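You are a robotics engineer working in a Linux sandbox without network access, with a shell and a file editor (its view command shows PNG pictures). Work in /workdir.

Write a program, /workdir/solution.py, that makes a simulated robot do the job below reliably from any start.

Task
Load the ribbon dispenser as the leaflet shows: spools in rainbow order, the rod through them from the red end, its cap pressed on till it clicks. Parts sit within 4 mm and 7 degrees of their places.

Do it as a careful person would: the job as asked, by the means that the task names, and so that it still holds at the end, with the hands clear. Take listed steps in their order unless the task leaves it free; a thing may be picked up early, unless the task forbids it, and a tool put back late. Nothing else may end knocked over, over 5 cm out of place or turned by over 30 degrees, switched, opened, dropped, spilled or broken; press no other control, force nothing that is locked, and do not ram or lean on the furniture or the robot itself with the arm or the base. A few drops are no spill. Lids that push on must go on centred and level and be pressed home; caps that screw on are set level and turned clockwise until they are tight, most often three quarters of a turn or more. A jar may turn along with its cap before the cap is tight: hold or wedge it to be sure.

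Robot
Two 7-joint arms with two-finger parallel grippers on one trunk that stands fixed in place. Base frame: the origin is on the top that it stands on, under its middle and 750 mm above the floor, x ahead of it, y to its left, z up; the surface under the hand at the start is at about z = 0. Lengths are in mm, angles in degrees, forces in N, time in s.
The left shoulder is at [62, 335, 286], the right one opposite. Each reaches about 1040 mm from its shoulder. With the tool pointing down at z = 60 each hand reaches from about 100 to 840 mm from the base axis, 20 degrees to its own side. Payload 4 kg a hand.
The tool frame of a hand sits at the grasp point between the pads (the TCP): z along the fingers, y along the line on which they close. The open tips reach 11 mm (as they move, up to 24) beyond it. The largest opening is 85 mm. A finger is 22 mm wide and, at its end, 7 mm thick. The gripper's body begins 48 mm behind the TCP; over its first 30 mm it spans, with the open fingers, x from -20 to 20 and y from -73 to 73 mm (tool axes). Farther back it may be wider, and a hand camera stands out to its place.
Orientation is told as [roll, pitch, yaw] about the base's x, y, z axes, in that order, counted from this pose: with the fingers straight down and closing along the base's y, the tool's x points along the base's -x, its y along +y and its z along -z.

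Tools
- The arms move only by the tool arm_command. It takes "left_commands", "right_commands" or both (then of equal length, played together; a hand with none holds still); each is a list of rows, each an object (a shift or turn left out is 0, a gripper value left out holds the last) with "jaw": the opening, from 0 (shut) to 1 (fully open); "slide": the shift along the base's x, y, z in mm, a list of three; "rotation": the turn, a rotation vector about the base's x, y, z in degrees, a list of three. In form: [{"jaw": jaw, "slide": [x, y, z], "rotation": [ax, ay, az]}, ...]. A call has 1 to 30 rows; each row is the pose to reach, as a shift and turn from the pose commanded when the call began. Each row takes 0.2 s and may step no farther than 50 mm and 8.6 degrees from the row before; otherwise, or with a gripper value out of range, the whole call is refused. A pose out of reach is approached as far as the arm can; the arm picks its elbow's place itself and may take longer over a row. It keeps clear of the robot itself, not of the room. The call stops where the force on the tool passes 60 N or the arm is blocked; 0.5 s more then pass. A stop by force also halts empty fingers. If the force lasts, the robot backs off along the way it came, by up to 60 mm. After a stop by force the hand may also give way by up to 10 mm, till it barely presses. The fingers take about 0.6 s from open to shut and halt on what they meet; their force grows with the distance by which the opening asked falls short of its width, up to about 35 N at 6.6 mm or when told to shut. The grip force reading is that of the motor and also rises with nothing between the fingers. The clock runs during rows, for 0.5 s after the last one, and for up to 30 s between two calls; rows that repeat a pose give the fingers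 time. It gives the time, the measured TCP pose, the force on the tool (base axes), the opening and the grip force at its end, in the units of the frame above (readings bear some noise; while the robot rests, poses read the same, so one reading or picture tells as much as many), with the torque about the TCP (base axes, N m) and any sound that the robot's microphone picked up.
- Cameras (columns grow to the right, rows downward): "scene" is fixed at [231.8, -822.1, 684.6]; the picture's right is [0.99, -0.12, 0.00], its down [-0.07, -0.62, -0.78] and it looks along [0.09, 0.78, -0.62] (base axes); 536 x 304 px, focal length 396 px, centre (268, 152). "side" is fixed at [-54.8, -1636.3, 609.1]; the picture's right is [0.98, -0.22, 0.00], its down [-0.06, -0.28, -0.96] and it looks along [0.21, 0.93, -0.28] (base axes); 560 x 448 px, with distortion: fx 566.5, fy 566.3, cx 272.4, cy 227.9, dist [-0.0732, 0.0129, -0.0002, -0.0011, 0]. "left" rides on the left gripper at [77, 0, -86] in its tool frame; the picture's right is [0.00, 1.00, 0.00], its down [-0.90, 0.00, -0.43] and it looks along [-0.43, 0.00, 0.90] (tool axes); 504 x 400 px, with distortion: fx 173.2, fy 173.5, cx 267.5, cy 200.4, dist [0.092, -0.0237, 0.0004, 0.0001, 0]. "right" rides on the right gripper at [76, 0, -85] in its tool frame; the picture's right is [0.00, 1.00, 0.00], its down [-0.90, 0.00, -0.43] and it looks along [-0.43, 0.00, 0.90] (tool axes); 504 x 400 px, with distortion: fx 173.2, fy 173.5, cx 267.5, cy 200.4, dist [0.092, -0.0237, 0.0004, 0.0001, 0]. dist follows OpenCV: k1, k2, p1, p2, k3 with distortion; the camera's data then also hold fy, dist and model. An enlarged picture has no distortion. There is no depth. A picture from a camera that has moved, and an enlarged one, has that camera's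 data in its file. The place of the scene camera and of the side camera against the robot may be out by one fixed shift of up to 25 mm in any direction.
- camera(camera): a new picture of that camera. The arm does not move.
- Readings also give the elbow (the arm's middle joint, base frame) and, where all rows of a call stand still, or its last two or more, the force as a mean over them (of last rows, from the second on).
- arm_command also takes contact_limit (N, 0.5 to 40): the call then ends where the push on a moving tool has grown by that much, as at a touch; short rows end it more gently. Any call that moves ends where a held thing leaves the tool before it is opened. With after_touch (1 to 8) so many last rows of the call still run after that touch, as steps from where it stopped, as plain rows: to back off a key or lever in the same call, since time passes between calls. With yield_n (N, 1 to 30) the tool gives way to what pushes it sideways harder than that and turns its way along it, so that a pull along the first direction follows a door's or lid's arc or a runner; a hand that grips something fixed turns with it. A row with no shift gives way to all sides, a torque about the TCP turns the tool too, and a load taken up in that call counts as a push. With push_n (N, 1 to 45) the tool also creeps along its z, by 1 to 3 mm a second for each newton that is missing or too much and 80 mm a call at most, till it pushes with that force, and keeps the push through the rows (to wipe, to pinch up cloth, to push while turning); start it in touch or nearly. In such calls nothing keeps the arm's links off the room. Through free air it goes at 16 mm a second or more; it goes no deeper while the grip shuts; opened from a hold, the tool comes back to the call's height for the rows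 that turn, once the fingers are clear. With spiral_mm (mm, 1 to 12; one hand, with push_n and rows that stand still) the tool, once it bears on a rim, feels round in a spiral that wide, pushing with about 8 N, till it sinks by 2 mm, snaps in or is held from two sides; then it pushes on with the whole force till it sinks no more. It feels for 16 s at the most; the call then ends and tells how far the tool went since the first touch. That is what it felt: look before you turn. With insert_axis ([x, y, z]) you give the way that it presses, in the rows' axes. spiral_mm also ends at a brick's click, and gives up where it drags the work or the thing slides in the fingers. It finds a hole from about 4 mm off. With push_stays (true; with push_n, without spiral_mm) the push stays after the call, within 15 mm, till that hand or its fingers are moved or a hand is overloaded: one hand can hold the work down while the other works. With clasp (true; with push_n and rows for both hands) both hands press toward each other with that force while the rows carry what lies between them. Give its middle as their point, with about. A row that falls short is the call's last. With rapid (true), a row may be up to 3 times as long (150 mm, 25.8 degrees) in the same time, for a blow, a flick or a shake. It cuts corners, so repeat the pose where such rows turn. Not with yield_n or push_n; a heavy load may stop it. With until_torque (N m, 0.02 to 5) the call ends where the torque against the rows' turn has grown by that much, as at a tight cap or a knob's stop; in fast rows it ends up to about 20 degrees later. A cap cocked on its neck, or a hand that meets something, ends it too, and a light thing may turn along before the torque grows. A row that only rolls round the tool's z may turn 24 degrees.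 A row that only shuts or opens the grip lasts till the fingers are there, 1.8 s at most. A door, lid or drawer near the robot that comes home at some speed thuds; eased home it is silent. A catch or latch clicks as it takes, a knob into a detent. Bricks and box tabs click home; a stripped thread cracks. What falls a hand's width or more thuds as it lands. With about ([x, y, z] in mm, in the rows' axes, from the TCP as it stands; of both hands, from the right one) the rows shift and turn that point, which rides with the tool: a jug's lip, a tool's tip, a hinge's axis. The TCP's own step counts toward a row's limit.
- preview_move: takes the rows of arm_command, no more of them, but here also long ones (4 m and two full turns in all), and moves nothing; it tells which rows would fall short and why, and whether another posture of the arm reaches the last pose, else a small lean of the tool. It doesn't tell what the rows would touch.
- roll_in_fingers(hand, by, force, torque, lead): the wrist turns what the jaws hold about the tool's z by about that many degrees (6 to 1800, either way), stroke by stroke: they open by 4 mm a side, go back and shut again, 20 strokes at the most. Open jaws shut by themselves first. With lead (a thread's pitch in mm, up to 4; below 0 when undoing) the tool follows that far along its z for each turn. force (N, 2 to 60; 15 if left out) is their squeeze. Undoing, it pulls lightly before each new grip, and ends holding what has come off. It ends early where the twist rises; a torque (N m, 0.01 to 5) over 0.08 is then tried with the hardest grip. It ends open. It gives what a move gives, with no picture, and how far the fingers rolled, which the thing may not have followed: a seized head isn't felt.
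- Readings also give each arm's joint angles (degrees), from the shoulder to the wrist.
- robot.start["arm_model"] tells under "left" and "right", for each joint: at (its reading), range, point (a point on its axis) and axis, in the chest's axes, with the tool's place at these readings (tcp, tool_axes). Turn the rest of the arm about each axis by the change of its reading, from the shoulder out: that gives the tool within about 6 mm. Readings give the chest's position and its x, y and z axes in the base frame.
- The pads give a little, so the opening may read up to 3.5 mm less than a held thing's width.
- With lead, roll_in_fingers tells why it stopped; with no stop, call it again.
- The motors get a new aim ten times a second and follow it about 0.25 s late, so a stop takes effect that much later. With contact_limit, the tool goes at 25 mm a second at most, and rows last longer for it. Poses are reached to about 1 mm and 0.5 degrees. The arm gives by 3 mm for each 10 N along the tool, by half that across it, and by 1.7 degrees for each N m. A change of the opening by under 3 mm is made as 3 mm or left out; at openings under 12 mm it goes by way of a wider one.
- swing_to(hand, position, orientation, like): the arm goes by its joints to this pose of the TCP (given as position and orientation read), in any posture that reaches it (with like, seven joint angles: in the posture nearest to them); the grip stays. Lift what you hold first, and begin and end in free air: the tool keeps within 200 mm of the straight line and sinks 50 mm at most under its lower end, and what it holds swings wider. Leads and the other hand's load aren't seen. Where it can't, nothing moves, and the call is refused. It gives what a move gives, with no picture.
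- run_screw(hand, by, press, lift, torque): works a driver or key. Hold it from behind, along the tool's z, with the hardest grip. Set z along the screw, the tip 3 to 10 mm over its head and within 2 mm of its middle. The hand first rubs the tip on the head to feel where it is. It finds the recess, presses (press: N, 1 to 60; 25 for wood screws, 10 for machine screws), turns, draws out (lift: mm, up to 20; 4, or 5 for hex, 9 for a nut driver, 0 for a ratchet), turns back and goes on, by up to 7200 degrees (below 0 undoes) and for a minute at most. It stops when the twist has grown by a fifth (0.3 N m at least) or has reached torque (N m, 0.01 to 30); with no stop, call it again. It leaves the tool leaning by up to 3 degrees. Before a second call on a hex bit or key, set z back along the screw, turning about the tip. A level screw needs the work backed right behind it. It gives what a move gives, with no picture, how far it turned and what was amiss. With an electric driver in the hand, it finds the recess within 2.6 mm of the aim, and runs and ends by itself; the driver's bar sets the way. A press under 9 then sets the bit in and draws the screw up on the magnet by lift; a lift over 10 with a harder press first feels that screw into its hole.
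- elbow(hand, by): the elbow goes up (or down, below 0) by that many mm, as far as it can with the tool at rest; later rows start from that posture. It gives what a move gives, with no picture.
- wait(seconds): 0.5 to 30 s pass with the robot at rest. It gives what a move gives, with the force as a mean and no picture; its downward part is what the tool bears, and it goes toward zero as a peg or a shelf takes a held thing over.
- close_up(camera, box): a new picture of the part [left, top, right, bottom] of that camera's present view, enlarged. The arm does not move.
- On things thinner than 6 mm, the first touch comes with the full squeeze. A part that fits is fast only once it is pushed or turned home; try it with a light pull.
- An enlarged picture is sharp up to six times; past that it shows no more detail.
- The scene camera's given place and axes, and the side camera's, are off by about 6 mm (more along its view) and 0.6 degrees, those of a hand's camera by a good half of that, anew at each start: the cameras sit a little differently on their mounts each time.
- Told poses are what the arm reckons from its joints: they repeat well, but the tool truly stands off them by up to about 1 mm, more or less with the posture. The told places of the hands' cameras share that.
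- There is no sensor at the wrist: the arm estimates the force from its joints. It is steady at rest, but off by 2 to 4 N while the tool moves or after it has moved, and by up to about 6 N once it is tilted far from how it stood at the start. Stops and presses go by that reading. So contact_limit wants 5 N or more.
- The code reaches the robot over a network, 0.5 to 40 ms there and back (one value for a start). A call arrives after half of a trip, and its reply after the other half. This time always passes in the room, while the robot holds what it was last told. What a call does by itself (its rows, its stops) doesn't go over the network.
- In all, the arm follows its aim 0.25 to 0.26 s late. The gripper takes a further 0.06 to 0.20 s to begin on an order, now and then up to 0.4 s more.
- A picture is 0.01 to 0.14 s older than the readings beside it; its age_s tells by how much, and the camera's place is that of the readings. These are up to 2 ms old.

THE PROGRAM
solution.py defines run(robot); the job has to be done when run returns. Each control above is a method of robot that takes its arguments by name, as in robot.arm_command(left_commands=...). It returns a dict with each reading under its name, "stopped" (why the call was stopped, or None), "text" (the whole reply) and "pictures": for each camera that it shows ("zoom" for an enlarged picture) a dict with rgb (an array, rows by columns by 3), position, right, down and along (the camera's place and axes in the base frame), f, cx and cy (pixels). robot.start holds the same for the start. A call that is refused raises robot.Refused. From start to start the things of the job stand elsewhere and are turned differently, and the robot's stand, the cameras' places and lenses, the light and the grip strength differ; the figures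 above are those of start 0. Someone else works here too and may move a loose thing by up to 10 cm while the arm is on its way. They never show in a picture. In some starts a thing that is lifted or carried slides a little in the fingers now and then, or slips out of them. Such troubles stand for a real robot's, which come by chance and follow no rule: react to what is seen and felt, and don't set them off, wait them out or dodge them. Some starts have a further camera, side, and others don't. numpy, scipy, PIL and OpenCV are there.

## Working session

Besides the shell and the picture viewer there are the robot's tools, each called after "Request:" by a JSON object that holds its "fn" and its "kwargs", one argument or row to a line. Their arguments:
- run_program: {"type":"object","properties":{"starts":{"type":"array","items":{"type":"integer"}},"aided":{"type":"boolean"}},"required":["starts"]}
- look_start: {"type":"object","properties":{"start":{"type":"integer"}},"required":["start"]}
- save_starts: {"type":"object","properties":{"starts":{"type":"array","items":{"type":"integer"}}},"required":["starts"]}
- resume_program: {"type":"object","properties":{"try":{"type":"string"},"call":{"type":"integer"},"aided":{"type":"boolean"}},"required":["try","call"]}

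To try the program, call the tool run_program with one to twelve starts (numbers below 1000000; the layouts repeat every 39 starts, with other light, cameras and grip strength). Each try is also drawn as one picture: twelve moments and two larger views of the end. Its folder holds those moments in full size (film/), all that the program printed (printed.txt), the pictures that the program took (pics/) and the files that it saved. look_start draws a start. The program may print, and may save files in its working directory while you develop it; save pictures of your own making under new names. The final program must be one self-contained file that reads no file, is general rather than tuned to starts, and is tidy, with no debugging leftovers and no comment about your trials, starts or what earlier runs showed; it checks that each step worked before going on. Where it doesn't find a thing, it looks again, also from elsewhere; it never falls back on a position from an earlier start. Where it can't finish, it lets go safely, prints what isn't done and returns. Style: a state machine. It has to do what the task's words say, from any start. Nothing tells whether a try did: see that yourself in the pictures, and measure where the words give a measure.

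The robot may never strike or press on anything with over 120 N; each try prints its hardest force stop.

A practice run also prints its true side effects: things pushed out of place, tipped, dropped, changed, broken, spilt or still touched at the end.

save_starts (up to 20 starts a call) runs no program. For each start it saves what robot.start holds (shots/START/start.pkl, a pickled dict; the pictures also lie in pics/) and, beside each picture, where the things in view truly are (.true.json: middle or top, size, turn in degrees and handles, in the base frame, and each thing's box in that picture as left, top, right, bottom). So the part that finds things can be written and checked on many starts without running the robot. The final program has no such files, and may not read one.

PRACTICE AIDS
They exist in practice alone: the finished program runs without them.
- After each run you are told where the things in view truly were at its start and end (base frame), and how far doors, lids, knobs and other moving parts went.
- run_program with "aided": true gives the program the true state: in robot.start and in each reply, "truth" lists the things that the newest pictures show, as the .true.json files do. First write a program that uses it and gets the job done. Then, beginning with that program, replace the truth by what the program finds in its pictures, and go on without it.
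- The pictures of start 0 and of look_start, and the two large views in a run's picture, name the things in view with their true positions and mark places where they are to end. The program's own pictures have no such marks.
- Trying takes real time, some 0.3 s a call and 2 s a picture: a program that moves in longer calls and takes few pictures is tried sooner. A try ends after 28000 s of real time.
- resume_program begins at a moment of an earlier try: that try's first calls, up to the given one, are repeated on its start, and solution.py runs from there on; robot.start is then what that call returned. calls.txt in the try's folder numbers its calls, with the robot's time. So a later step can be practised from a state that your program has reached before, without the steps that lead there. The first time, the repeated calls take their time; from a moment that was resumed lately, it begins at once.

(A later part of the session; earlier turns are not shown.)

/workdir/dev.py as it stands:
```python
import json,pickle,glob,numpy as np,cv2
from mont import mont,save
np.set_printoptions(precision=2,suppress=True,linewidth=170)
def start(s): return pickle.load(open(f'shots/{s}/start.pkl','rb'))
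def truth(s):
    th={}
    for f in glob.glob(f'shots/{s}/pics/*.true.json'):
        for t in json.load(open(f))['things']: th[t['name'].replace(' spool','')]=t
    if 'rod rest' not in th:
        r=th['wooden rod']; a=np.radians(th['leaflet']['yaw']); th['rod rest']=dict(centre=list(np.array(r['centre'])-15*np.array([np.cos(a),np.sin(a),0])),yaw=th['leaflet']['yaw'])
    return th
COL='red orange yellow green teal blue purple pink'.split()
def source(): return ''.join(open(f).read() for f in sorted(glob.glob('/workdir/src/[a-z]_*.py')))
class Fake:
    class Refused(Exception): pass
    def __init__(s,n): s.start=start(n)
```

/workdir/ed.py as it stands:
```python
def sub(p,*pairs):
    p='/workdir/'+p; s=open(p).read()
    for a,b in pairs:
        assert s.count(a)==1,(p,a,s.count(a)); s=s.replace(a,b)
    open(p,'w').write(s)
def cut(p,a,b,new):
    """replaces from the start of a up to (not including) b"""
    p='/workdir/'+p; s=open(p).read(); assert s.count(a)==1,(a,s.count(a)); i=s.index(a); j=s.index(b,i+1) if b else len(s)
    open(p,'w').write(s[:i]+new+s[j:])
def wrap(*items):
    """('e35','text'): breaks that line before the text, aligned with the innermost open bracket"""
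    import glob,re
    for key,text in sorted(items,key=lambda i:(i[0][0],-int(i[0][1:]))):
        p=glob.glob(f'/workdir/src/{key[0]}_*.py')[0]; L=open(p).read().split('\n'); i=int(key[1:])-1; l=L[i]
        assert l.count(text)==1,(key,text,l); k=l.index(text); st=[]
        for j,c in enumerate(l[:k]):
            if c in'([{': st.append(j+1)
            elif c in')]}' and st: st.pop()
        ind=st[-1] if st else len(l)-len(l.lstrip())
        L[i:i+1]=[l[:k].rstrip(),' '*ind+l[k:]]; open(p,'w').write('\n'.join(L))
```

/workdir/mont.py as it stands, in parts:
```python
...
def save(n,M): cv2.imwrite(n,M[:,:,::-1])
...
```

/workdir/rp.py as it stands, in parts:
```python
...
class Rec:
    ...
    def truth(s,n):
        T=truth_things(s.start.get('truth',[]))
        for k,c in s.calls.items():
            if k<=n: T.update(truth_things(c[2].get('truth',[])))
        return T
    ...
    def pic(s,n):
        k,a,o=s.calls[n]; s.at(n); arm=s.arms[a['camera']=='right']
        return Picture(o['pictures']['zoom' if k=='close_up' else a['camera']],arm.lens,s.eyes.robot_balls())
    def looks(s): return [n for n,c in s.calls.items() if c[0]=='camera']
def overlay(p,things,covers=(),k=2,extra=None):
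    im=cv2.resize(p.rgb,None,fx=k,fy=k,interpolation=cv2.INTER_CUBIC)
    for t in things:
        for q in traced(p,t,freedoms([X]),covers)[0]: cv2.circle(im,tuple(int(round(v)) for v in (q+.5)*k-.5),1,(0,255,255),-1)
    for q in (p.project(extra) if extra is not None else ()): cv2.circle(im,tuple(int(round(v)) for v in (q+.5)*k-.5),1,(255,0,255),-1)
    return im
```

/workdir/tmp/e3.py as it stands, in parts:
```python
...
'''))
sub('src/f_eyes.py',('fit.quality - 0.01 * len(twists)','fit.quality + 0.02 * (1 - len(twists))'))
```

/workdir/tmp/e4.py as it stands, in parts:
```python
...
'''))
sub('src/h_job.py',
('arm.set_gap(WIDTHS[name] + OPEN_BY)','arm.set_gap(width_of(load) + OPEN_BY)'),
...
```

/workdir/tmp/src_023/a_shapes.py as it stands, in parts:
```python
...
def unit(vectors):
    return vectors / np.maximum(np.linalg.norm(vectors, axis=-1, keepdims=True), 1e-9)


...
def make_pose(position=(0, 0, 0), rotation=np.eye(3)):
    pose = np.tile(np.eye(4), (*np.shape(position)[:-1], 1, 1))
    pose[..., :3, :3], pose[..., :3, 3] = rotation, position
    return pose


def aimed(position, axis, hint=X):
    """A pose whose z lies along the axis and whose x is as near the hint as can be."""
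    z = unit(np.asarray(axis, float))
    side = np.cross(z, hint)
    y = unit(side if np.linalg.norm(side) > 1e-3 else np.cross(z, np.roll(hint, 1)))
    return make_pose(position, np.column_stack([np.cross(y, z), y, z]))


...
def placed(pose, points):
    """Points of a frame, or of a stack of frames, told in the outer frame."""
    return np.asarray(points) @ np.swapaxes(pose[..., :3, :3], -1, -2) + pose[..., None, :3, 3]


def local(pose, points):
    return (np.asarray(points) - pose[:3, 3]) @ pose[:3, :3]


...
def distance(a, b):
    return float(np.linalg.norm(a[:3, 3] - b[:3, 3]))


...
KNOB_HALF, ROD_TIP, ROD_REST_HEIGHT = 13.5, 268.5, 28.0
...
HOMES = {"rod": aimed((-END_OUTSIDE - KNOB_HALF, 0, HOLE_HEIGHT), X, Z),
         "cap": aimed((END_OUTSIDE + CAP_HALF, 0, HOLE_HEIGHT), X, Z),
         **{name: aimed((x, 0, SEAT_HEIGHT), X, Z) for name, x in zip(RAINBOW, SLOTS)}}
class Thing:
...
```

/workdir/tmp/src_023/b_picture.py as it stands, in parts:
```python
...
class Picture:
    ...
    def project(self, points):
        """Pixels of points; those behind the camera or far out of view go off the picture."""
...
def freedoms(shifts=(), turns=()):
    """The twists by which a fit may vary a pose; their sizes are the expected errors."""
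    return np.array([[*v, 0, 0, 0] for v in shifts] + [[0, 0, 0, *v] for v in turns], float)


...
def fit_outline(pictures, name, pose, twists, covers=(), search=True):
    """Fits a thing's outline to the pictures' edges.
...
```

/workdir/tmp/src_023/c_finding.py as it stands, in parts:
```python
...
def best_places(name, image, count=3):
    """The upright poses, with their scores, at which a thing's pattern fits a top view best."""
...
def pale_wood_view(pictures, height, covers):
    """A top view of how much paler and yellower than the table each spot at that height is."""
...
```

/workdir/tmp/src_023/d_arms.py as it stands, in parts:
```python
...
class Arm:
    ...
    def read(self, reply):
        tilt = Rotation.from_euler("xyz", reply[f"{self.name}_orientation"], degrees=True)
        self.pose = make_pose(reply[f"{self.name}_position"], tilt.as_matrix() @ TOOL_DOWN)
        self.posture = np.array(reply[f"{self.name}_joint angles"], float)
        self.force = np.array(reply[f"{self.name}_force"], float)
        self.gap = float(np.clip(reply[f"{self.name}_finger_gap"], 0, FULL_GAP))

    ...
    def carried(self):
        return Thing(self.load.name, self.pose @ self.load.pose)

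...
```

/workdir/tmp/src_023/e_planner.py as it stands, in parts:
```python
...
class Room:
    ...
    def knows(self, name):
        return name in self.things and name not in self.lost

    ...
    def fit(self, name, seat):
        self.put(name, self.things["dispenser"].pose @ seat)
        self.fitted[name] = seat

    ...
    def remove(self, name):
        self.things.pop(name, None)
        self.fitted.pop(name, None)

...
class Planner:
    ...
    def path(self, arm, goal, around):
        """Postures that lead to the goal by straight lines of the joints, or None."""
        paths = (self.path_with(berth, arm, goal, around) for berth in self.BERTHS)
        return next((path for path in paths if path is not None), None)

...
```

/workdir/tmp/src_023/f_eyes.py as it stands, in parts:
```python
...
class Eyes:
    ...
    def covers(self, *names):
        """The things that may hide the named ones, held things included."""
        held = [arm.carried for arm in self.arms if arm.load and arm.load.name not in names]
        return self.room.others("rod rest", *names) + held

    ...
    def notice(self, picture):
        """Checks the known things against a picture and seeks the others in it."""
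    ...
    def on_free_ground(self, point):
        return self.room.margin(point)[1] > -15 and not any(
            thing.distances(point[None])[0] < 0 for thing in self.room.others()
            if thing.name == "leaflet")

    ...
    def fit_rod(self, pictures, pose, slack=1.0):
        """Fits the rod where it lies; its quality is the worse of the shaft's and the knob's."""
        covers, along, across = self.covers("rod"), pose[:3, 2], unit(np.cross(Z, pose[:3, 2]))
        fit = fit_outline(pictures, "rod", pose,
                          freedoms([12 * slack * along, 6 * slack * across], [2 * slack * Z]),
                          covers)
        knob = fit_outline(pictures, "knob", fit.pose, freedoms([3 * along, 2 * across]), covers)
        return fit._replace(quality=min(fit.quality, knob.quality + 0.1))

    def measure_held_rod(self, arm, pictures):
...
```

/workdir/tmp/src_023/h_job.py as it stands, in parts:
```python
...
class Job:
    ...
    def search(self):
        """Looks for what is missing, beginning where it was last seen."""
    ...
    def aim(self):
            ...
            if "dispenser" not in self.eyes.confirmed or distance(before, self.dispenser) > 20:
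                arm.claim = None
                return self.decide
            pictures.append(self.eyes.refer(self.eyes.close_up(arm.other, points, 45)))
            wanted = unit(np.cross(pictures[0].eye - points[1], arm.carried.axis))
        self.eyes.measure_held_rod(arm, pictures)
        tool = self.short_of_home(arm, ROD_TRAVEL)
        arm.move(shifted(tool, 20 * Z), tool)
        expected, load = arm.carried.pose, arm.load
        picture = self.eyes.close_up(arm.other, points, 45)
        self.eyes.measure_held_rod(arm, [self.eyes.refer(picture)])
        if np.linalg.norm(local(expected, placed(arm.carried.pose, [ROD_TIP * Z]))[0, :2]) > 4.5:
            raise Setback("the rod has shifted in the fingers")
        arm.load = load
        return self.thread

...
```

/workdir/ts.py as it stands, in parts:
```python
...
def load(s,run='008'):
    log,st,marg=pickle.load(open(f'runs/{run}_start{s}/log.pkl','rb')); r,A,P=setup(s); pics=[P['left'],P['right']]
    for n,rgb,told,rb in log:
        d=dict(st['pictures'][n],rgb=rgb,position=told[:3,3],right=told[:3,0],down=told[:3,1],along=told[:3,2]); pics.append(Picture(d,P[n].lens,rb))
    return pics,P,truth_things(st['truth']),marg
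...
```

View /workdir/tmp/m.png

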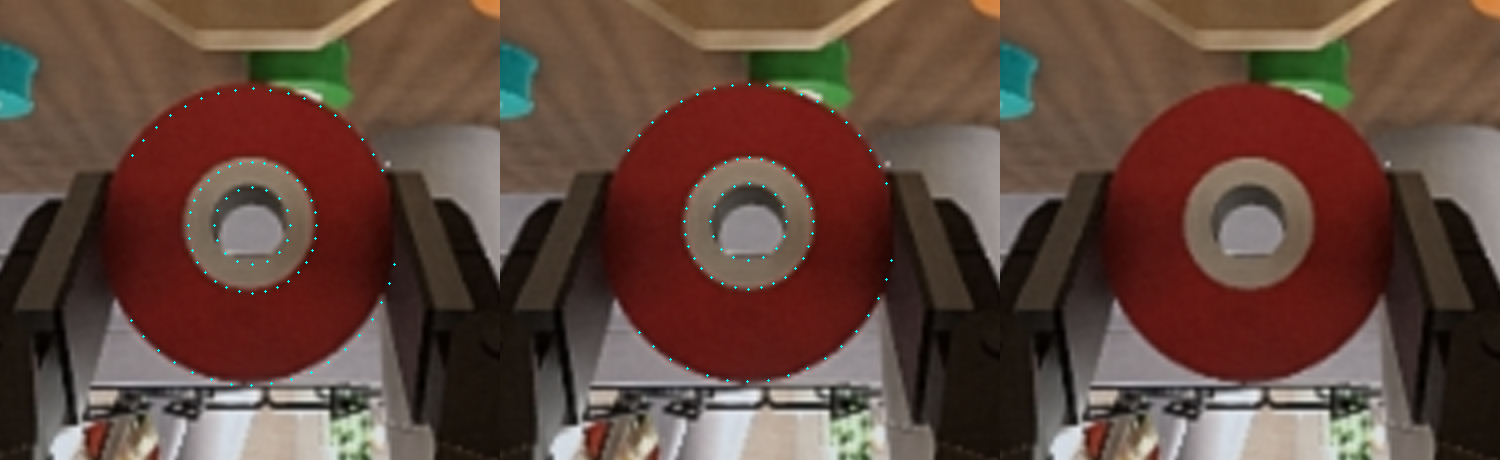

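```bash
cd /workdir && cat > tmp/q.py <<'E'
from rp import *
import os,collections
S=collections.defaultdict(list)
for run in sorted(os.listdir('runs')):
    if not re.match(r'0(19|23|24)',run): continue
    P=pickle.load(open(f'runs/{run}/calls.pkl','rb')); snaps={c[1]:c for c in P if c[0]=='snap' and c[7]['state']=='seat'}
    log=open(f'runs/{run}/log.txt').read().split('STATE ')
    ns=[int(m) for m in re.findall(r'#(\d+) STATE seat',open(f'runs/{run}/log.txt').read())]
    for n,blk in zip(ns,[b for b in log if b.startswith('seat')]):
        m=re.search(r'hold .*\] ([\d.]+)\n',blk)
        if not m: continue
        L=[l for l in snaps[n][7]['loads'] if l][0][1]; ax=L[:3,2]*np.sign(-L[2,2] or 1)
        S[int(round(np.degrees(np.arctan2(ax[0],-ax[2]))/15)*15)].append((float(m[1]),blk.count('stopped in row')))
for k,v in sorted(S.items()):
    v=np.array(v); print(k,len(v),'tilt change pct50/90/max',np.percentile(v[:,0],[50,90,100]).round(1),'with stops',(v[:,1]>0).sum(),v[v[:,1]>0].tolist()[:14])
R=Rec('024_start114'); T=R.truth(0); E=R.eyes
from PIL import Image
for a in R.arms: E.notice(E.first[a.name])
ims=[]
for n in R.looks()[:9]:
    p=R.pic(n); E.notice(p); cov=E.covers('rod'); rod=T['rod']; al,ac=rod.axis,unit(np.cross(Z,rod.axis))
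    f=fit_outline([p],'rod',rod.pose,freedoms([12*al,6*ac],[2*Z]),cov); k=fit_outline([p],'knob',f.pose,freedoms([3*al,2*ac]),cov)
    print(n,'single: rod %.2f %d knob %.2f %d'%(f.quality,f.count,k.quality,k.count))
    if n in(6,18,27):
        c=p.project(placed(rod.pose,[130*Z]))[0].astype(int); im=np.pad(overlay(p,[Thing('rod',f.pose)][:n==6],cov,k=2),((250,250),(250,250),(0,0))); ims.append(im[c[1]*2:c[1]*2+500,c[0]*2:c[0]*2+500])
Image.fromarray(np.hstack(ims)).save('tmp/m.png')
E
./py tmp/q.py
```

```text
-45 2 tilt change pct50/90/max [1.6 2.9 3.2] with stops 0 []
-30 1 tilt change pct50/90/max [0.6 0.6 0.6] with stops 0 []
45 42 tilt change pct50/90/max [0.9 2.9 4. ] with stops 1 [[3.1, 5.0]]
60 253 tilt change pct50/90/max [ 0.8  2.  23.2] with stops 9 [[1.6, 1.0], [1.5, 1.0], [2.1, 4.0], [1.8, 5.0], [0.2, 4.0], [0.2, 1.0], [0.4, 1.0], [3.2, 1.0], [0.3, 1.0]]
2 single: rod 0.53 75 knob 0.34 51
4 single: rod 0.76 131 knob 0.16 31
6 single: rod 0.72 192 knob 0.05 47
13 single: rod 0.89 62 knob 0.00 0
16 single: rod 0.91 88 knob 0.00 0
18 single: rod 0.78 195 knob 0.41 51
20 single: rod 0.75 194 knob 0.34 50
22 single: rod 0.00 0 knob 0.00 0
27 single: rod 0.73 192 knob 0.10 47
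```

View /workdir/tmp/m.png

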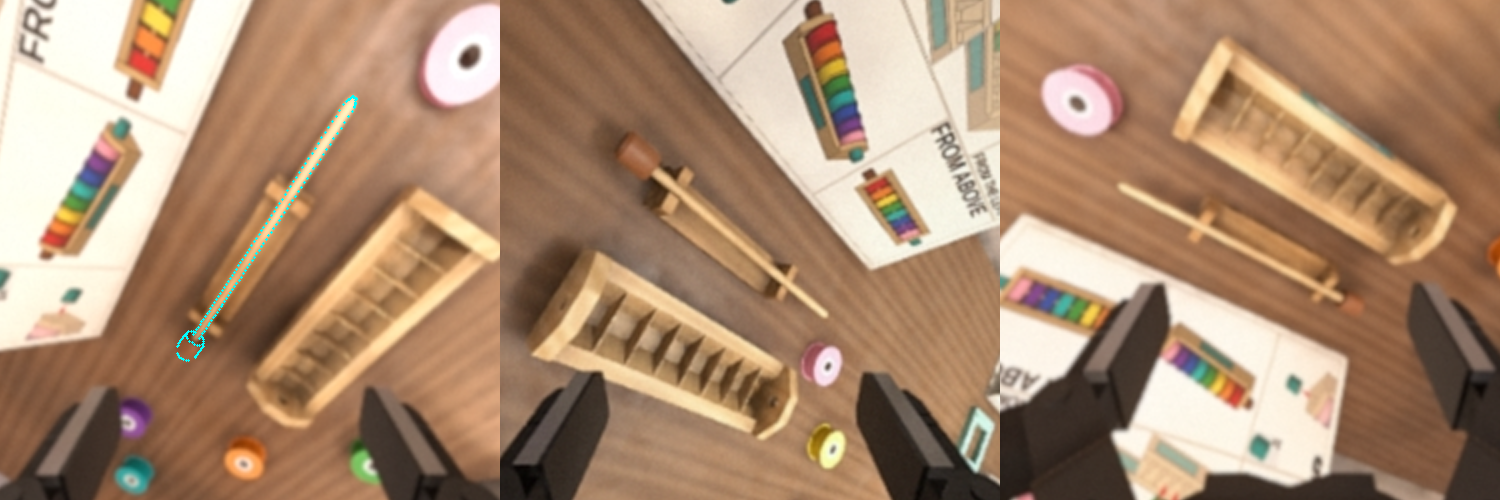

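```bash
cd /workdir && cat > tmp/rodstat.py <<'E'
from rp import *
import os
rows=[]
for run in sorted(os.listdir('runs')):
    if not re.match(r'0(18|19|23|24)',run) or not os.path.exists(f'runs/{run}/calls.pkl'): continue
    R=Rec(run); E=R.eyes
    for a in R.arms: E.notice(E.first[a.name])
    E.seek_rod=E.follow_rod=lambda *a:None; R.room.remove('rod'); R.room.remove('rod rest')
    for i,n in enumerate(R.looks()[:6]):
        p=R.pic(n); E.notice(p); cov=E.covers('rod'); T=R.truth(n)
        if not R.room.knows('dispenser') or 'rod' not in T: continue
        rod=T['rod']
        for s,q in best_places('rod',pale_wood_view(E.album,28,cov)):
            if s>0.2 and E.on_free_ground(q[:3,3]):
                pose=aimed(q[:3,3]+28*Z,q[:3,0],Z); al,ac=pose[:3,2],unit(np.cross(Z,pose[:3,2]))
                f=fit_outline(E.album,'rod',pose,freedoms([21.6*al,10.8*ac],[3.6*Z]),cov); tw=freedoms([3*al,2*ac])
                k=fit_outline(E.album,'knob',f.pose,tw,cov); ks=[fit_outline([P],'knob',f.pose,tw,cov) for P in E.album]
                rows.append((int(run.split('start')[1]),i,distance(f.pose,rod.pose),s,f.quality,f.count,k.quality,k.count,max([x.quality for x in ks if x.count>35],default=0)))
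pickle.dump(np.array(rows),open('tmp/rodstat.pkl','wb'))
E
time ./py tmp/rodstat.py; cat > tmp/q.py <<'E'
import pickle,numpy as np
np.set_printoptions(precision=2,suppress=True,linewidth=150)
A=pickle.load(open('tmp/rodstat.pkl','rb')); d=A[:,2]
for lab,m in (('true',d<9),('near',(d>=9)&(d<100)),('reversed',(d>230)&(d<310)),('other',((d>=100)&(d<=230))|(d>=310))):
    print(lab,m.sum())
    for j,c in ((3,'score'),(4,'shaft'),(6,'knob'),(8,'best knob')): print('   ',c,np.percentile(A[m,j],[0,3,10,50,90,97,100]))
E
./py tmp/q.py
```

```text
Still running in the background as job /tmp/bash_jobs.1000/0cc0bf14e3f9 (pid 8885).
```

```bash
cat /tmp/bash_jobs.1000/0cc0bf14e3f9/stdout; cat /tmp/bash_jobs.1000/0cc0bf14e3f9/stderr | tail -5
```

```text
true 273
    score [0.35 0.41 0.46 0.56 0.61 0.63 0.65]
    shaft [0.67 0.71 0.73 0.77 0.82 0.84 0.86]
    knob [0.06 0.24 0.31 0.42 0.49 0.54 0.56]
    best knob [0.   0.26 0.35 0.54 0.66 0.69 0.71]
near 140
    score [0.26 0.3  0.33 0.37 0.41 0.42 0.43]
    shaft [0.38 0.49 0.56 0.62 0.68 0.71 0.73]
    knob [0.03 0.08 0.1  0.17 0.27 0.35 0.4 ]
    best knob [-0.02  0.06  0.13  0.28  0.39  0.42  0.5 ]
reversed 325
    score [0.31 0.35 0.38 0.49 0.55 0.57 0.6 ]
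    shaft [0.47 0.54 0.59 0.66 0.71 0.72 0.75]
    knob [-0.14 -0.04 -0.02  0.03  0.09  0.12  0.18]
    best knob [-0.08 -0.02  0.    0.08  0.18  0.21  0.3 ]
other 79
    score [0.27 0.29 0.32 0.37 0.42 0.44 0.44]
    shaft [-0.1   0.01  0.26  0.57  0.65  0.71  0.73]
    knob [-0.03 -0.    0.    0.05  0.11  0.12  0.26]
    best knob [0.   0.   0.   0.08 0.19 0.21 0.24]

real	10m25.732s
user	15m51.152s
sys	0m11.697s
```

```bash
cd /workdir && cat > tmp/q.py <<'E'
import pickle,numpy as np
A=pickle.load(open('tmp/rodstat.pkl','rb')); G={}
for r in A: G.setdefault((r[0],r[1]),[]).append(r)
def ev(lab,f,th):
    ok=bad=no=0; first={}; wrong=[]
    for (s,i),rs in sorted(G.items()):
        b=max(rs,key=f)
        if f(b)>th:
            first.setdefault(s,(i,b[2]))
            if b[2]<9: ok+=1
            else: bad+=1; wrong.append((int(s),int(i),int(b[2])))
        else: no+=1
    F=[f(r) for r in A if r[2]>=9]; T=[f(r) for r in A if r[2]<9]
    print(lab,'ok',ok,'bad',bad,'none',no,'never',sorted({int(s) for s,_ in G}-set(first)),wrong,'false>th',sum(x>th for x in F),'max %.2f'%max(F),'true p2,p10 %.2f %.2f'%tuple(np.percentile(T,[2,10])))
ev('now',lambda r:min(r[4],r[6]+.1),.42)
ev('mean',lambda r:min(r[4],(r[4]+r[6])/2),.48)
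ev('mean .45',lambda r:min(r[4],(r[4]+r[6])/2),.45)
ev('mean best',lambda r:min(r[4],(r[4]+r[8])/2),.52)
ev('mean+score',lambda r:(r[4]+r[6]+r[3])/3,.47)
ev('2shaft',lambda r:min(r[4],r[6]+.1+2*max(r[4]-.68,0)),.42)
E
./py tmp/q.py
```

```text
now ok 217 bad 1 none 32 never [114] [(104, 0, 59)] false>th 5 max 0.50 true p2,p10 0.32 0.41
mean ok 243 bad 0 none 7 never [] [] false>th 8 max 0.55 true p2,p10 0.47 0.53
mean .45 ok 247 bad 1 none 2 never [] [(105, 1, 20)] false>th 16 max 0.55 true p2,p10 0.47 0.53
mean best ok 242 bad 1 none 7 never [] [(33, 2, 21)] false>th 15 max 0.57 true p2,p10 0.51 0.56
mean+score ok 247 bad 0 none 3 never [] [] false>th 3 max 0.50 true p2,p10 0.48 0.54
2shaft ok 244 bad 0 none 6 never [] [] false>th 7 max 0.57 true p2,p10 0.42 0.54
```

```bash
cd /workdir && cat > tmp/e.py <<'E'
from ed import *
sub('src/f_eyes.py',('''        """Fits the rod where it lies; its quality is the worse of the shaft's and the knob's."""
''','''        """Fits the rod where it lies; its quality is the worse of the shaft's and the knob's.

        The knob is faint against the table, which a very clear shaft makes up for.
        """
'''),('''        return fit._replace(quality=min(fit.quality, knob.quality + 0.1))
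''','''        allowance = 0.1 + 2 * max(fit.quality - 0.68, 0)
        return fit._replace(quality=min(fit.quality, knob.quality + allowance))
'''))
sub('src/h_job.py',('''        if np.linalg.norm(local(expected, placed(arm.carried.pose, [ROD_TIP * Z]))[0, :2]) > 4.5:
''','''        tips = [placed(rod.pose, [ROD_TIP * Z])[0] for rod in (expected, arm.carried)]
        if abs((tips[1] - tips[0]) @ unit(np.cross(tips[0] - picture.eye, expected.axis))) > 4:
'''),('expected, load = arm.carried.pose, arm.load','expected, load = arm.carried, arm.load'))
E
./py tmp/e.py; ./build.sh; cat > tmp/q.py <<'E'
from rp import *
import os
for run in sorted(os.listdir('runs')):
    if not re.match(r'0(19|23|24)',run): continue
    txt=open(f'runs/{run}/log.txt').read()
    for blk in txt.split('STATE '):
        if blk.startswith('seat') and blk.count('changed by as much'[:10])>=1:
            offs=re.findall(r'#(\d+)   glide off \[(.*?)\]',blk); ns=[int(n) for n in re.findall(r'#(\d+)    ! arm_command stopped',blk)]
            R=Rec(run); name=blk.split()[1]; out=[]
            for n in ns:
                T=R.truth(n); out.append(local(T['dispenser'].pose@make_pose(HOMES[name][:3,3]),T[name].position).round(1).tolist())
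            print(run,name,ns[0],out)
E
./py tmp/q.py
```

```text
2564 solution.py
019_start12 yellow 64 [[-1.3, 0.4, 16.0]]
019_start19 yellow 122 [[-1.7, -0.0, 16.0]]
019_start33 red 34 [[0.1, 0.2, 15.0], [0.6, 0.5, 14.0], [6.6, 0.1, 16.0], [-0.9, 0.4, 15.0]]
019_start33 red 61 [[1.1, -0.1, 14.0], [2.3, 0.7, 16.0], [-1.6, 1.6, 15.0], [6.4, 0.7, 16.0], [-1.8, 0.7, 15.0]]
023_start105 green 89 [[4.3, -0.7, 16.0], [6.5, -0.2, 16.0], [2.4, -0.2, 16.0], [9.4, -1.0, 16.0]]
024_start112 teal 104 [[-3.2, 0.7, 17.0]]
024_start117 pink 170 [[-3.1, -1.3, 16.0]]
024_start119 blue 154 [[-2.6, -0.8, 16.0]]
024_start123 red 46 [[-0.8, 0.5, 12.0], [1.2, 0.1, 16.0], [-0.8, 0.5, 14.0], [5.1, -0.7, 16.0], [-1.8, 0.6, 13.0]]
024_start123 pink 212 [[-2.3, -0.9, 17.0]]
```

```bash
cd /workdir; ls; wc -l src/* solution.py; cat build.sh
```

```text
a1.py
a2.py
a3.py
a4.py
a5.py
a6.py
a7.py
a8.py
a9.py
build.sh
cp.py
dev.py
devtools.py
ed.py
f1.py
f2.py
f3.py
kin0.py
lg
lib0.py
mkres.py
ml.py
mont.py
mp.py
off.py
pics
py
rp.py
runs
shots
sim.py
simall.sh
solution.py
src
start0
survey.py
t1.py
t2.py
t3.py
t4.py
t5.py
tg.py
tk.py
tmp
top.py
tri.py
ts.py
tt.py
x_collect.py
x_drop.py
x_log.py
   273 src/a_shapes.py
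   275 src/b_picture.py
   164 src/c_finding.py
   207 src/d_arms.py
   387 src/e_planner.py
   463 src/f_eyes.py
   313 src/g_tactics.py
   482 src/h_job.py
  2564 solution.py
  5128 total
#!/bin/bash
# build.sh [extra files]: concatenates the parts into solution.py
cd /workdir; cat src/[a-z]_*.py "$@" > solution.py; python -c "import ast;ast.parse(open('solution.py').read())"; wc -l solution.py
```

```bash
cd /workdir; ./build.sh; cat src/h_job.py
```

```text
2564 solution.py
# ---------------------------------------------------------- the state machine

def snapped(heard):
    return "snap" in heard or "click" in heard


class Job:
    """Each state does one step, checks that it worked, and returns the next state."""
    PATIENCE = {"decide": 200, "search": 30, "recover": 20}  # visits to a state for one part

    def __init__(self, robot):
        self.robot, self.room = robot, Room()
        self.arms = Arm(robot, "left"), Arm(robot, "right")
        self.arms[0].other, self.arms[1].other = self.arms[::-1]
        self.tactics = Tactics(self.room, self.arms)
        self.planner = self.tactics.planner
        self.eyes = Eyes(robot, self.room, self.arms, self.planner)
        self.part, self.visits = STEPS[0], Counter()
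        self.inspected = set()  # the parts that have been checked in the dispenser as a whole
        self.regrip = False     # whether the held part is to be laid down and taken anew
        self.stuck = False      # whether the dispenser has proved to stand badly for this part
        self.carryings = []     # the options for moving it

    def run(self):
        state = self.survey
        while state:
            name = state.__name__
            self.visits[name, self.part] += 1
            if self.visits[name, self.part] > self.PATIENCE.get(name, 12):
                state = self.give_up
            try:
                state = state()
            except (Setback, self.robot.Refused) as trouble:
                print(f"{name} ({self.part}): {trouble}")
                if name in ("seat", "aim", "thread", "brace", "press"):
                    self.visits["failure", self.part] += 1
                    self.regrip = self.visits["failure", self.part] % 2 == 0
                state = self.untangle if isinstance(trouble, NoWay) else self.recover

    @property
    def holder(self):
        return next((arm for arm in self.arms if arm.load), None)

    @property
    def dispenser(self):
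        return self.room.things["dispenser"].pose

    def missing(self):
        held = self.holder and self.holder.load.name
        return [name for name in ("dispenser", *STEPS)
                if not self.room.knows(name) and name != held]

    def unchecked(self):
        """The fitted spools, and the cap, that have yet to be seen at their homes."""
        return [name for name in self.room.fitted if name not in {"rod", *self.inspected}]

    def awkward(self, options):
        """Whether the held part had better be laid down and taken anew."""
        return not options or (options[0].cost > HARD and not self.visits["set_down", self.part])

    def short_of_home(self, arm, left):
        """The pose of the tool that holds the rod or the cap in line, with so far left to go."""
        name = arm.load.name
        home = self.room.home(name)
        back = home[:3, 2] if name == "cap" else -home[:3, 2]
        return tool_for(arm.pose, arm.load, shifted(home, left * back))

    # Looking and deciding

    def survey(self):
        """Looks over the table from several sides, which also calibrates both cameras."""
        for arm in self.arms:
            self.eyes.notice(self.eyes.first[arm.name])
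        for arm in self.arms:
            for ahead, aside in ((450, 0.7), (220, 0.4), (420, 0.0)):
                spot = np.array([[ahead, aside * arm.chain.shoulder[1], 0]])
                views = self.eyes.views([arm], spot, sight_lines((0, 20, 35)), (360, 300))
                with suppress(Setback):
                    self.eyes.look_from(views)
        return self.decide

    def decide(self):
        self.part = next((name for name in STEPS if name not in self.room.fitted), None)
        holder = self.holder
        if self.missing():
            return self.search
        if self.eyes.label_votes < 1.5 and not self.room.fitted:
            return self.find_label
        if holder and (holder.load.name != self.part or self.regrip):
            return self.set_down
        if self.part in ("rod", None) and not holder and self.unchecked():
            return self.inspect
        if self.part is None:
            return self.finish
        if self.part in RAINBOW and "rod" in self.room.fitted:
            return self.give_up
        if not holder:
            return self.arrange
        if self.part == "rod":
            return self.aim if self.room.travel_left(holder.carried) is None else self.thread
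        return self.brace if self.part == "cap" else self.seat

    def search(self):
        """Looks for what is missing, beginning where it was last seen."""
        name = self.missing()[0]
        near = self.room.things[name].position * (1, 1, 0) if name in self.room.things else 330 * X
        if not self.eyes.explore(near):
            self.eyes.lose(name)
            raise Setback(f"not found: {', '.join(self.missing())}")
        return self.decide

    def find_label(self):
        """Looks at a side of the dispenser; its label tells which end is the red one."""
        views = []
        for side in (-1, 1):
            face = placed(self.dispenser, lattice((-35, 35), (side * (SIDE_OUTSIDE + 1),), (17,)))
            lines = [line for line in sight_lines((35, 50), 16)
                     if -side * line @ self.dispenser[:3, 1] > 0.45]
            clear = self.eyes.views(self.arms, face, lines, (240, 320), self.room.others())
            views += dearer(clear, side)
        self.eyes.look_from(best_first(views))
        return self.decide

    def inspect(self):
        """Checks that the fitted parts are at their homes, if it can be from the side."""
        unchecked = self.unchecked()
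        tops = np.array([self.room.home(name)[:3, 3] + (25 if name in RAINBOW else 13) * Z
                         for name in unchecked])
        views = self.eyes.views(self.arms, tops, sight_lines((0, 20, 38), 12), (200, 260),
                                [self.room.things["dispenser"]])
        views = looking_along(views, tops.mean(axis=0), self.dispenser[:3, 1])
        _, picture = self.eyes.look_from(views)
        if "dispenser" in self.eyes.confirmed:
            self.eyes.refer(picture)
            self.inspected |= {name for name in unchecked if self.check_home(picture, name)}
        return self.decide

    def check_home(self, picture, name):
        """Tells whether a part is at its home, and notes it as loose if it is seen not to be."""
        if "rod" not in self.room.fitted and self.eyes.rides_high(picture, name):
            self.room.put(name, shifted(self.room.home(name), PERCH * Z))
            return False
        at_home = self.eyes.at_home(picture, name)
        if at_home is False:
            self.eyes.lose(name)
        return at_home

    def sight_dispenser(self, arm):
        """A picture that shows the dispenser, if need be with the hand drawn back a little."""
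        picture = self.eyes.look(arm)
        back = 65 * unit((arm.pose @ arm.mount)[:3, 1] * (1, 1, 0)) + 30 * Z
        if "dispenser" not in self.eyes.confirmed and self.room.knows("dispenser"):
            if self.planner.errands(arm, [route_by(arm.pose, 0, back)], arm.other.body()[0]):
                arm.move(shifted(arm.pose, back))
                picture = self.eyes.look(arm)
        if "dispenser" not in self.eyes.confirmed:
            self.eyes.lose("dispenser")
            raise Setback("the dispenser is not in sight")
        return self.eyes.refer(picture)

    # Taking and leaving

    def close_on(self, option):
        """From above a thing, finds it anew and grips it; tells whether it was still there."""
        arm, load = option.arm, option.route.load
        name, planned = load.name, option.route.poses[1]
        arm.set_gap(width_of(load) + OPEN_BY)
        self.eyes.look(arm)
        if name in self.eyes.confirmed and self.eyes.moves[name] > 1:
            self.eyes.examine(arm, name)
        hidden = name not in self.eyes.confirmed and self.room.lodged(name)
        witness = "dispenser" if hidden else name
        if witness not in self.eyes.confirmed:
            self.eyes.lose(witness)
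        if not self.room.knows(witness) or not self.room.knows(name):
            return False
        tool = tool_for(planned, load, self.room.things[name].pose)
        shift, twist = difference(planned, tool)
        route = route_by(tool, HOVER * upward(tool), 0)
        things = self.room.others(name, *(self.room.fitted if name == "dispenser" else ()))
        if (np.linalg.norm(shift) > 20 or np.linalg.norm(twist) > 12
                or not self.planner.options(arm, [route], jaws(load, OPEN_BY), things)):
            return False
        arm.move(shifted(tool, 35 * upward(tool)))
        arm.move(tool, contact_limit=10)
        arm.set_gap(0)
        if abs(arm.gap - width_of(load)) > 3.5:
            self.eyes.lose(name)
            raise Setback(f"the fingers closed to {arm.gap:.0f} mm")
        return True

    def check_grip(self, arm):
        """Gives a load up for lost if the fingers no longer hold it."""
        name = arm.load.name
        if abs(arm.gap - width_of(arm.load)) > 5:
            self.room.put(name, arm.carried.pose)
            self.eyes.lose(name)
            arm.load = None
            raise Setback("it has slipped out of the fingers")

    def let_go(self, arm, wider=OPEN_BY):
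        """Opens the fingers, notes where their load stays, and lifts the hand away."""
        if arm.load:
            self.room.put(arm.load.name, arm.carried.pose)
        arm.load = arm.claim = None
        arm.set_gap(max(arm.gap, 24) + wider)
        arm.move(shifted(arm.pose, 25 * upward(arm.pose)),
                 shifted(arm.pose, HOVER * upward(arm.pose)))

    def fetch(self):
        self.regrip = False
        option = self.planner.reach(self.tactics.fetchings(self.part))
        if self.close_on(option):
            arm = option.arm
            arm.load = option.route.load
            self.room.remove(self.part)
            if self.part != "rod" or self.room.travel_left(arm.carried) is None:
                arm.move(shifted(arm.pose, HOVER * Z))
                self.check_grip(arm)
        return self.decide

    def lay_down(self, options):
        option = self.planner.reach(options)
        arm, name = option.arm, option.arm.load.name
        self.check_grip(arm)
        pose = option.route.poses[1] @ option.route.load.pose
        picture = self.eyes.look(arm)
        if name != "rod":
            with suppress(Setback):
                self.eyes.measure_load(arm, picture)
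        tool = tool_for(arm.pose, arm.load, pose)
        arm.move(shifted(tool, 30 * Z))
        arm.glide(shifted(tool, -2 * Z), contact_limit=8)
        self.let_go(arm)
        self.room.put(name, shifted(pose, -placed(pose, SHAPES[name].corners)[:, 2].min() * Z))

    def set_down(self):
        """Lays a part down so that it can be taken by the other hand or in another way."""
        self.lay_down(self.tactics.set_downs(self.holder))
        self.stuck = self.visits["set_down", self.part] % 2 == 0
        return self.decide

    def arrange(self):
        """Decides whether the dispenser stands well for the steps that are due."""
        steps = ("rod", "cap") if self.part == "rod" else (self.part,)
        effort = np.inf if self.stuck else self.tactics.effort(self.dispenser, steps)
        self.carryings = self.tactics.relocations(steps, effort - 6) if effort > HARD else []
        self.stuck = False
        return self.relocate if self.carryings else self.fetch

    def relocate(self):
        """Carries the dispenser to where the arms can work on it."""
        option = self.planner.reach(self.carryings)
        arm, load = option.arm, option.route.load
        swept = placed_balls(stops_along([option.route], 60)[0] @ load.pose, DISPENSER.filling)
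        self.planner.make_way(arm.other, swept.reshape(-1, 4) + (0, 0, 30, 30))
        if self.close_on(option):
            *_, above, down, _ = option.route.poses
            way = Route([arm.pose, shifted(arm.pose, above[:3, 3] - down[:3, 3]), above], 0, load)
            for pose in stops_along([way], 80)[0, 1:]:
                if abs(arm.gap - width_of(load)) < 5:
                    arm.move(pose, step=15)
                    self.room.put("dispenser", arm.pose @ load.pose)
            arm.glide(shifted(arm.pose, down[:3, 3] - above[:3, 3]), contact_limit=8)
            self.room.put("dispenser", aimed((arm.pose @ load.pose)[:3, 3] * (1, 1, 0), Z,
                                             self.dispenser[:3, 0]))
            self.let_go(arm)
            self.eyes.look(arm)
            self.inspected = set()
        return self.decide

    # The spools

    def seat(self):
        arm, name = self.holder, self.part
        options = self.tactics.seatings(arm, arm.load)
        if self.awkward(options):
            return self.set_down
        above = self.planner.reach(options).route.poses[0]
        self.check_grip(arm)
        self.eyes.measure_load(arm, self.sight_dispenser(arm))
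        tool = tool_for(above, arm.load, self.room.home(name))
        if (distance(above, shifted(tool, HOVER * Z)) > 20 or angle(above[:3, 2], tool[:3, 2]) > 10
                or self.tactics.release_rise(tool, arm.load) > HIGHEST_RISE + 0.5):
            return self.decide
        self.lower_into_slot(arm, tool)
        self.let_go(arm, LOOSEN_BY)
        self.room.fit(name, HOMES[name])
        picture = self.eyes.look(arm)
        if "dispenser" in self.eyes.confirmed:
            self.check_home(self.eyes.refer(picture), name)
        return self.decide

    def lower_into_slot(self, arm, tool):
        """Lowers a spool towards its seat; where it touches down early, tries a little aside."""
        height = arm.pose[2, 3]
        for aside in (0, 2.5, -2.5, 4.5, -4.5):
            goal = shifted(tool, aside * self.dispenser[:3, 0])
            rise = self.tactics.release_rise(goal, arm.load)
            if rise < HIGHEST_RISE + 1:
                arm.move(shifted(goal, (height - goal[2, 3]) * Z))
                arm.glide(shifted(goal, rise * Z), contact_limit=8)
                self.check_grip(arm)
                if distance(arm.pose, shifted(goal, rise * Z)) < 3:
                    return
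                height = arm.pose[2, 3] + 8
        raise Setback("the spool does not go down into its slot")

    # The rod

    def claim_rod_way(self, arm):
        """Keeps the other arm out of the space that this one needs to bring the rod home."""
        home = tool_for(arm.pose, arm.load, self.room.home("rod"))
        postures = [arm.posture[None]]
        for pose in stops_along([Route([arm.pose, home], 0, None)], 50)[0]:
            postures.append(arm.chain.follow(postures[-1], pose[None])[0])
        arm.claim = arm.body(np.vstack(postures)).reshape(-1, 4)

    def aim(self):
        """Brings the rod's tip before the first hole, as measured by the other hand's camera."""
        arm = self.holder
        options = self.tactics.threadings(arm, arm.load)
        if self.awkward(options):
            return self.set_down
        self.planner.reach(options)
        self.check_grip(arm)
        self.claim_rod_way(arm)
        before, pictures, wanted = self.dispenser, [], Z
        points = np.vstack([placed(arm.carried.pose, [(ROD_TIP - 70) * Z, ROD_TIP * Z]),
                            placed(before, lattice((-END_OUTSIDE, 0), (0,), (65,)))])
        for _ in range(2):
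            views = self.eyes.views([arm.other], points, sight_lines((0, 20, 40, 55), 12),
                                    (220, 290))
            self.eyes.look_from(looking_along(views, points[1], wanted))
            if "dispenser" not in self.eyes.confirmed or distance(before, self.dispenser) > 20:
                arm.claim = None
                return self.decide
            pictures.append(self.eyes.refer(self.eyes.close_up(arm.other, points, 45)))
            wanted = unit(np.cross(pictures[0].eye - points[1], arm.carried.axis))
        self.eyes.measure_held_rod(arm, pictures)
        tool = self.short_of_home(arm, ROD_TRAVEL)
        arm.move(shifted(tool, 20 * Z), tool)
        expected, load = arm.carried, arm.load
        picture = self.eyes.close_up(arm.other, points, 45)
        self.eyes.measure_held_rod(arm, [self.eyes.refer(picture)])
        tips = [placed(rod.pose, [ROD_TIP * Z])[0] for rod in (expected, arm.carried)]
        if abs((tips[1] - tips[0]) @ unit(np.cross(tips[0] - picture.eye, expected.axis))) > 4:
            raise Setback("the rod has shifted in the fingers")
        arm.load = load
        return self.thread

    def thread(self):
        """Pushes the rod home in stages; the dispenser slides along if the tip is caught.

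        The knob is kept a little high: on the first hole's edge, a low one would lever the tip up.
        """
        arm, catches = self.holder, 0
        left = self.room.travel_left(arm.carried) or ROD_TRAVEL
        while left > 0:
            before, stage = self.dispenser, next(stage for stage in ROD_STAGES if stage < left)
            rise = (1.3 + 1.2 * catches) * min((ROD_TRAVEL - stage) / 160, 1)
            goal = shifted(self.short_of_home(arm, stage), rise * Z)
            arm.glide(goal, contact_limit=12)
            self.check_grip(arm)
            self.eyes.look(arm.other)
            pushed = local(before, self.dispenser[:3, 3])[0]
            seen = self.room.knows("dispenser")
            if seen and distance(arm.pose, goal) < 6 and (pushed < 5 or stage < 0):
                left = stage
                continue
            catches, left = catches + 1, (self.room.travel_left(arm.carried) or ROD_TRAVEL) + 15
            if catches > 3 or left > ROD_STAGES[0] or not seen:
                arm.move(self.short_of_home(arm, ROD_TRAVEL), contact_limit=12)
                self.inspected = set()
                raise Setback("the rod's tip was caught")
            arm.move(self.short_of_home(arm, left), contact_limit=12)
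        self.let_go(arm)
        self.room.fit("rod", HOMES["rod"])
        return self.decide

    # The cap

    def brace(self):
        """Takes hold of the knob, so that the rod stays when the cap is pressed on."""
        pairs = self.tactics.cappings(self.holder, self.holder.load)
        if self.awkward([press for press, _ in pairs]):
            return self.set_down
        press, brace = pairs[(self.visits["brace", "cap"] - 1) % len(pairs)]
        self.planner.reach_both(press, brace)
        self.check_grip(press.arm)
        if not self.close_on(brace):
            raise Setback("the knob is not where it was")
        slack = max(self.room.travel_left(self.room.things["rod"]), 0)
        brace.arm.move(shifted(brace.arm.pose, slack * self.dispenser[:3, 0]))
        self.room.fit("rod", HOMES["rod"])
        return self.press

    def press(self):
        """Presses the cap onto the rod's tip until the microphone hears it snap."""
        arm = self.holder
        self.sight_dispenser(arm)
        before = self.short_of_home(arm, CAP_TRAVEL + 8)
        arm.move(shifted(before, 40 * Z), before)
        self.check_grip(arm)
        end = placed(self.dispenser, lattice((END_OUTSIDE, 60), (-40, 40), (0, 57)))
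        picture = self.eyes.close_up(arm, np.vstack([end, placed(arm.carried.pose, CAP.corners)]))
        self.eyes.measure_load(arm, self.eyes.refer(picture))
        arm.move(self.short_of_home(arm, 18))
        idle, inward, heard = arm.force, -self.dispenser[:3, 0], ""
        for push in (26, 6, 6, 5, 5, 5):
            reply = arm.glide(shifted(arm.pose, push * inward), step=2, contact_limit=35)
            heard += str(reply.get("heard"))
            if snapped(heard) or (idle - arm.force) @ inward > 34:
                break
        for _ in range(2):
            arm.glide(shifted(arm.pose, GIVE * ((arm.force - idle) @ inward) * inward), step=4)
        if not snapped(heard):
            self.draw_cap_off(arm)
        self.let_go(arm)
        self.let_go(arm.other)
        self.room.fit("cap", HOMES["cap"])
        self.inspected = set()
        return self.decide

    def draw_cap_off(self, arm):
        """Tries an unheard cap with a light pull, and starts afresh unless it holds."""
        start = arm.pose
        arm.glide(self.short_of_home(arm, CAP_TRAVEL), step=2, contact_limit=9)
        if distance(arm.pose, start) > 16:
            raise Setback("the cap has not snapped on")
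        arm.glide(start, step=4)

    # Trouble and the end

    def recover(self):
        """Frees the hands from whatever they were at, so that the next try starts afresh."""
        for arm in self.arms:
            arm.claim = None
            if arm.load:
                with suppress(Setback):
                    self.check_grip(arm)
            if arm.pose[2, 3] < 90:
                if arm.load and not (arm.load.name == "rod" and self.room.travel_left(arm.carried)):
                    arm.glide(shifted(arm.pose, HOVER * Z))
                else:
                    self.let_go(arm)
        return self.decide

    def untangle(self):
        """Takes the arms apart and looks round, which may show more of the ground to be free."""
        self.recover()
        self.planner.part_arms()
        for arm in self.arms:
            self.eyes.look(arm)
        self.stuck = self.visits["untangle", self.part] % 4 == 0
        loose = self.part not in (None, "rod", *self.room.fitted) and self.room.knows(self.part)
        return self.study if loose else self.decide

    def study(self):
        """Takes a close look at a part that cannot be taken as it seems to lie."""
        top = self.room.things[self.part].position + 20 * Z
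        views = self.eyes.views(self.arms, top[None], sight_lines((0, 25, 45)), (150, 220),
                                self.room.others(self.part))
        with suppress(NoWay):
            arm, _ = self.eyes.look_from(views)
            if self.part in self.eyes.confirmed:
                self.eyes.examine(arm, self.part)
        return self.decide

    def give_up(self):
        with suppress(Setback, self.robot.Refused):
            self.recover()
            if self.holder:
                self.lay_down(self.tactics.set_downs(self.holder, for_good=True))
        print("Not done:", ", ".join(name for name in STEPS if name not in self.room.fitted))

    def finish(self):
        print("Done: the spools are in rainbow order, the rod is through them and its cap is on.")


def run(robot):
    Job(robot).run()
```

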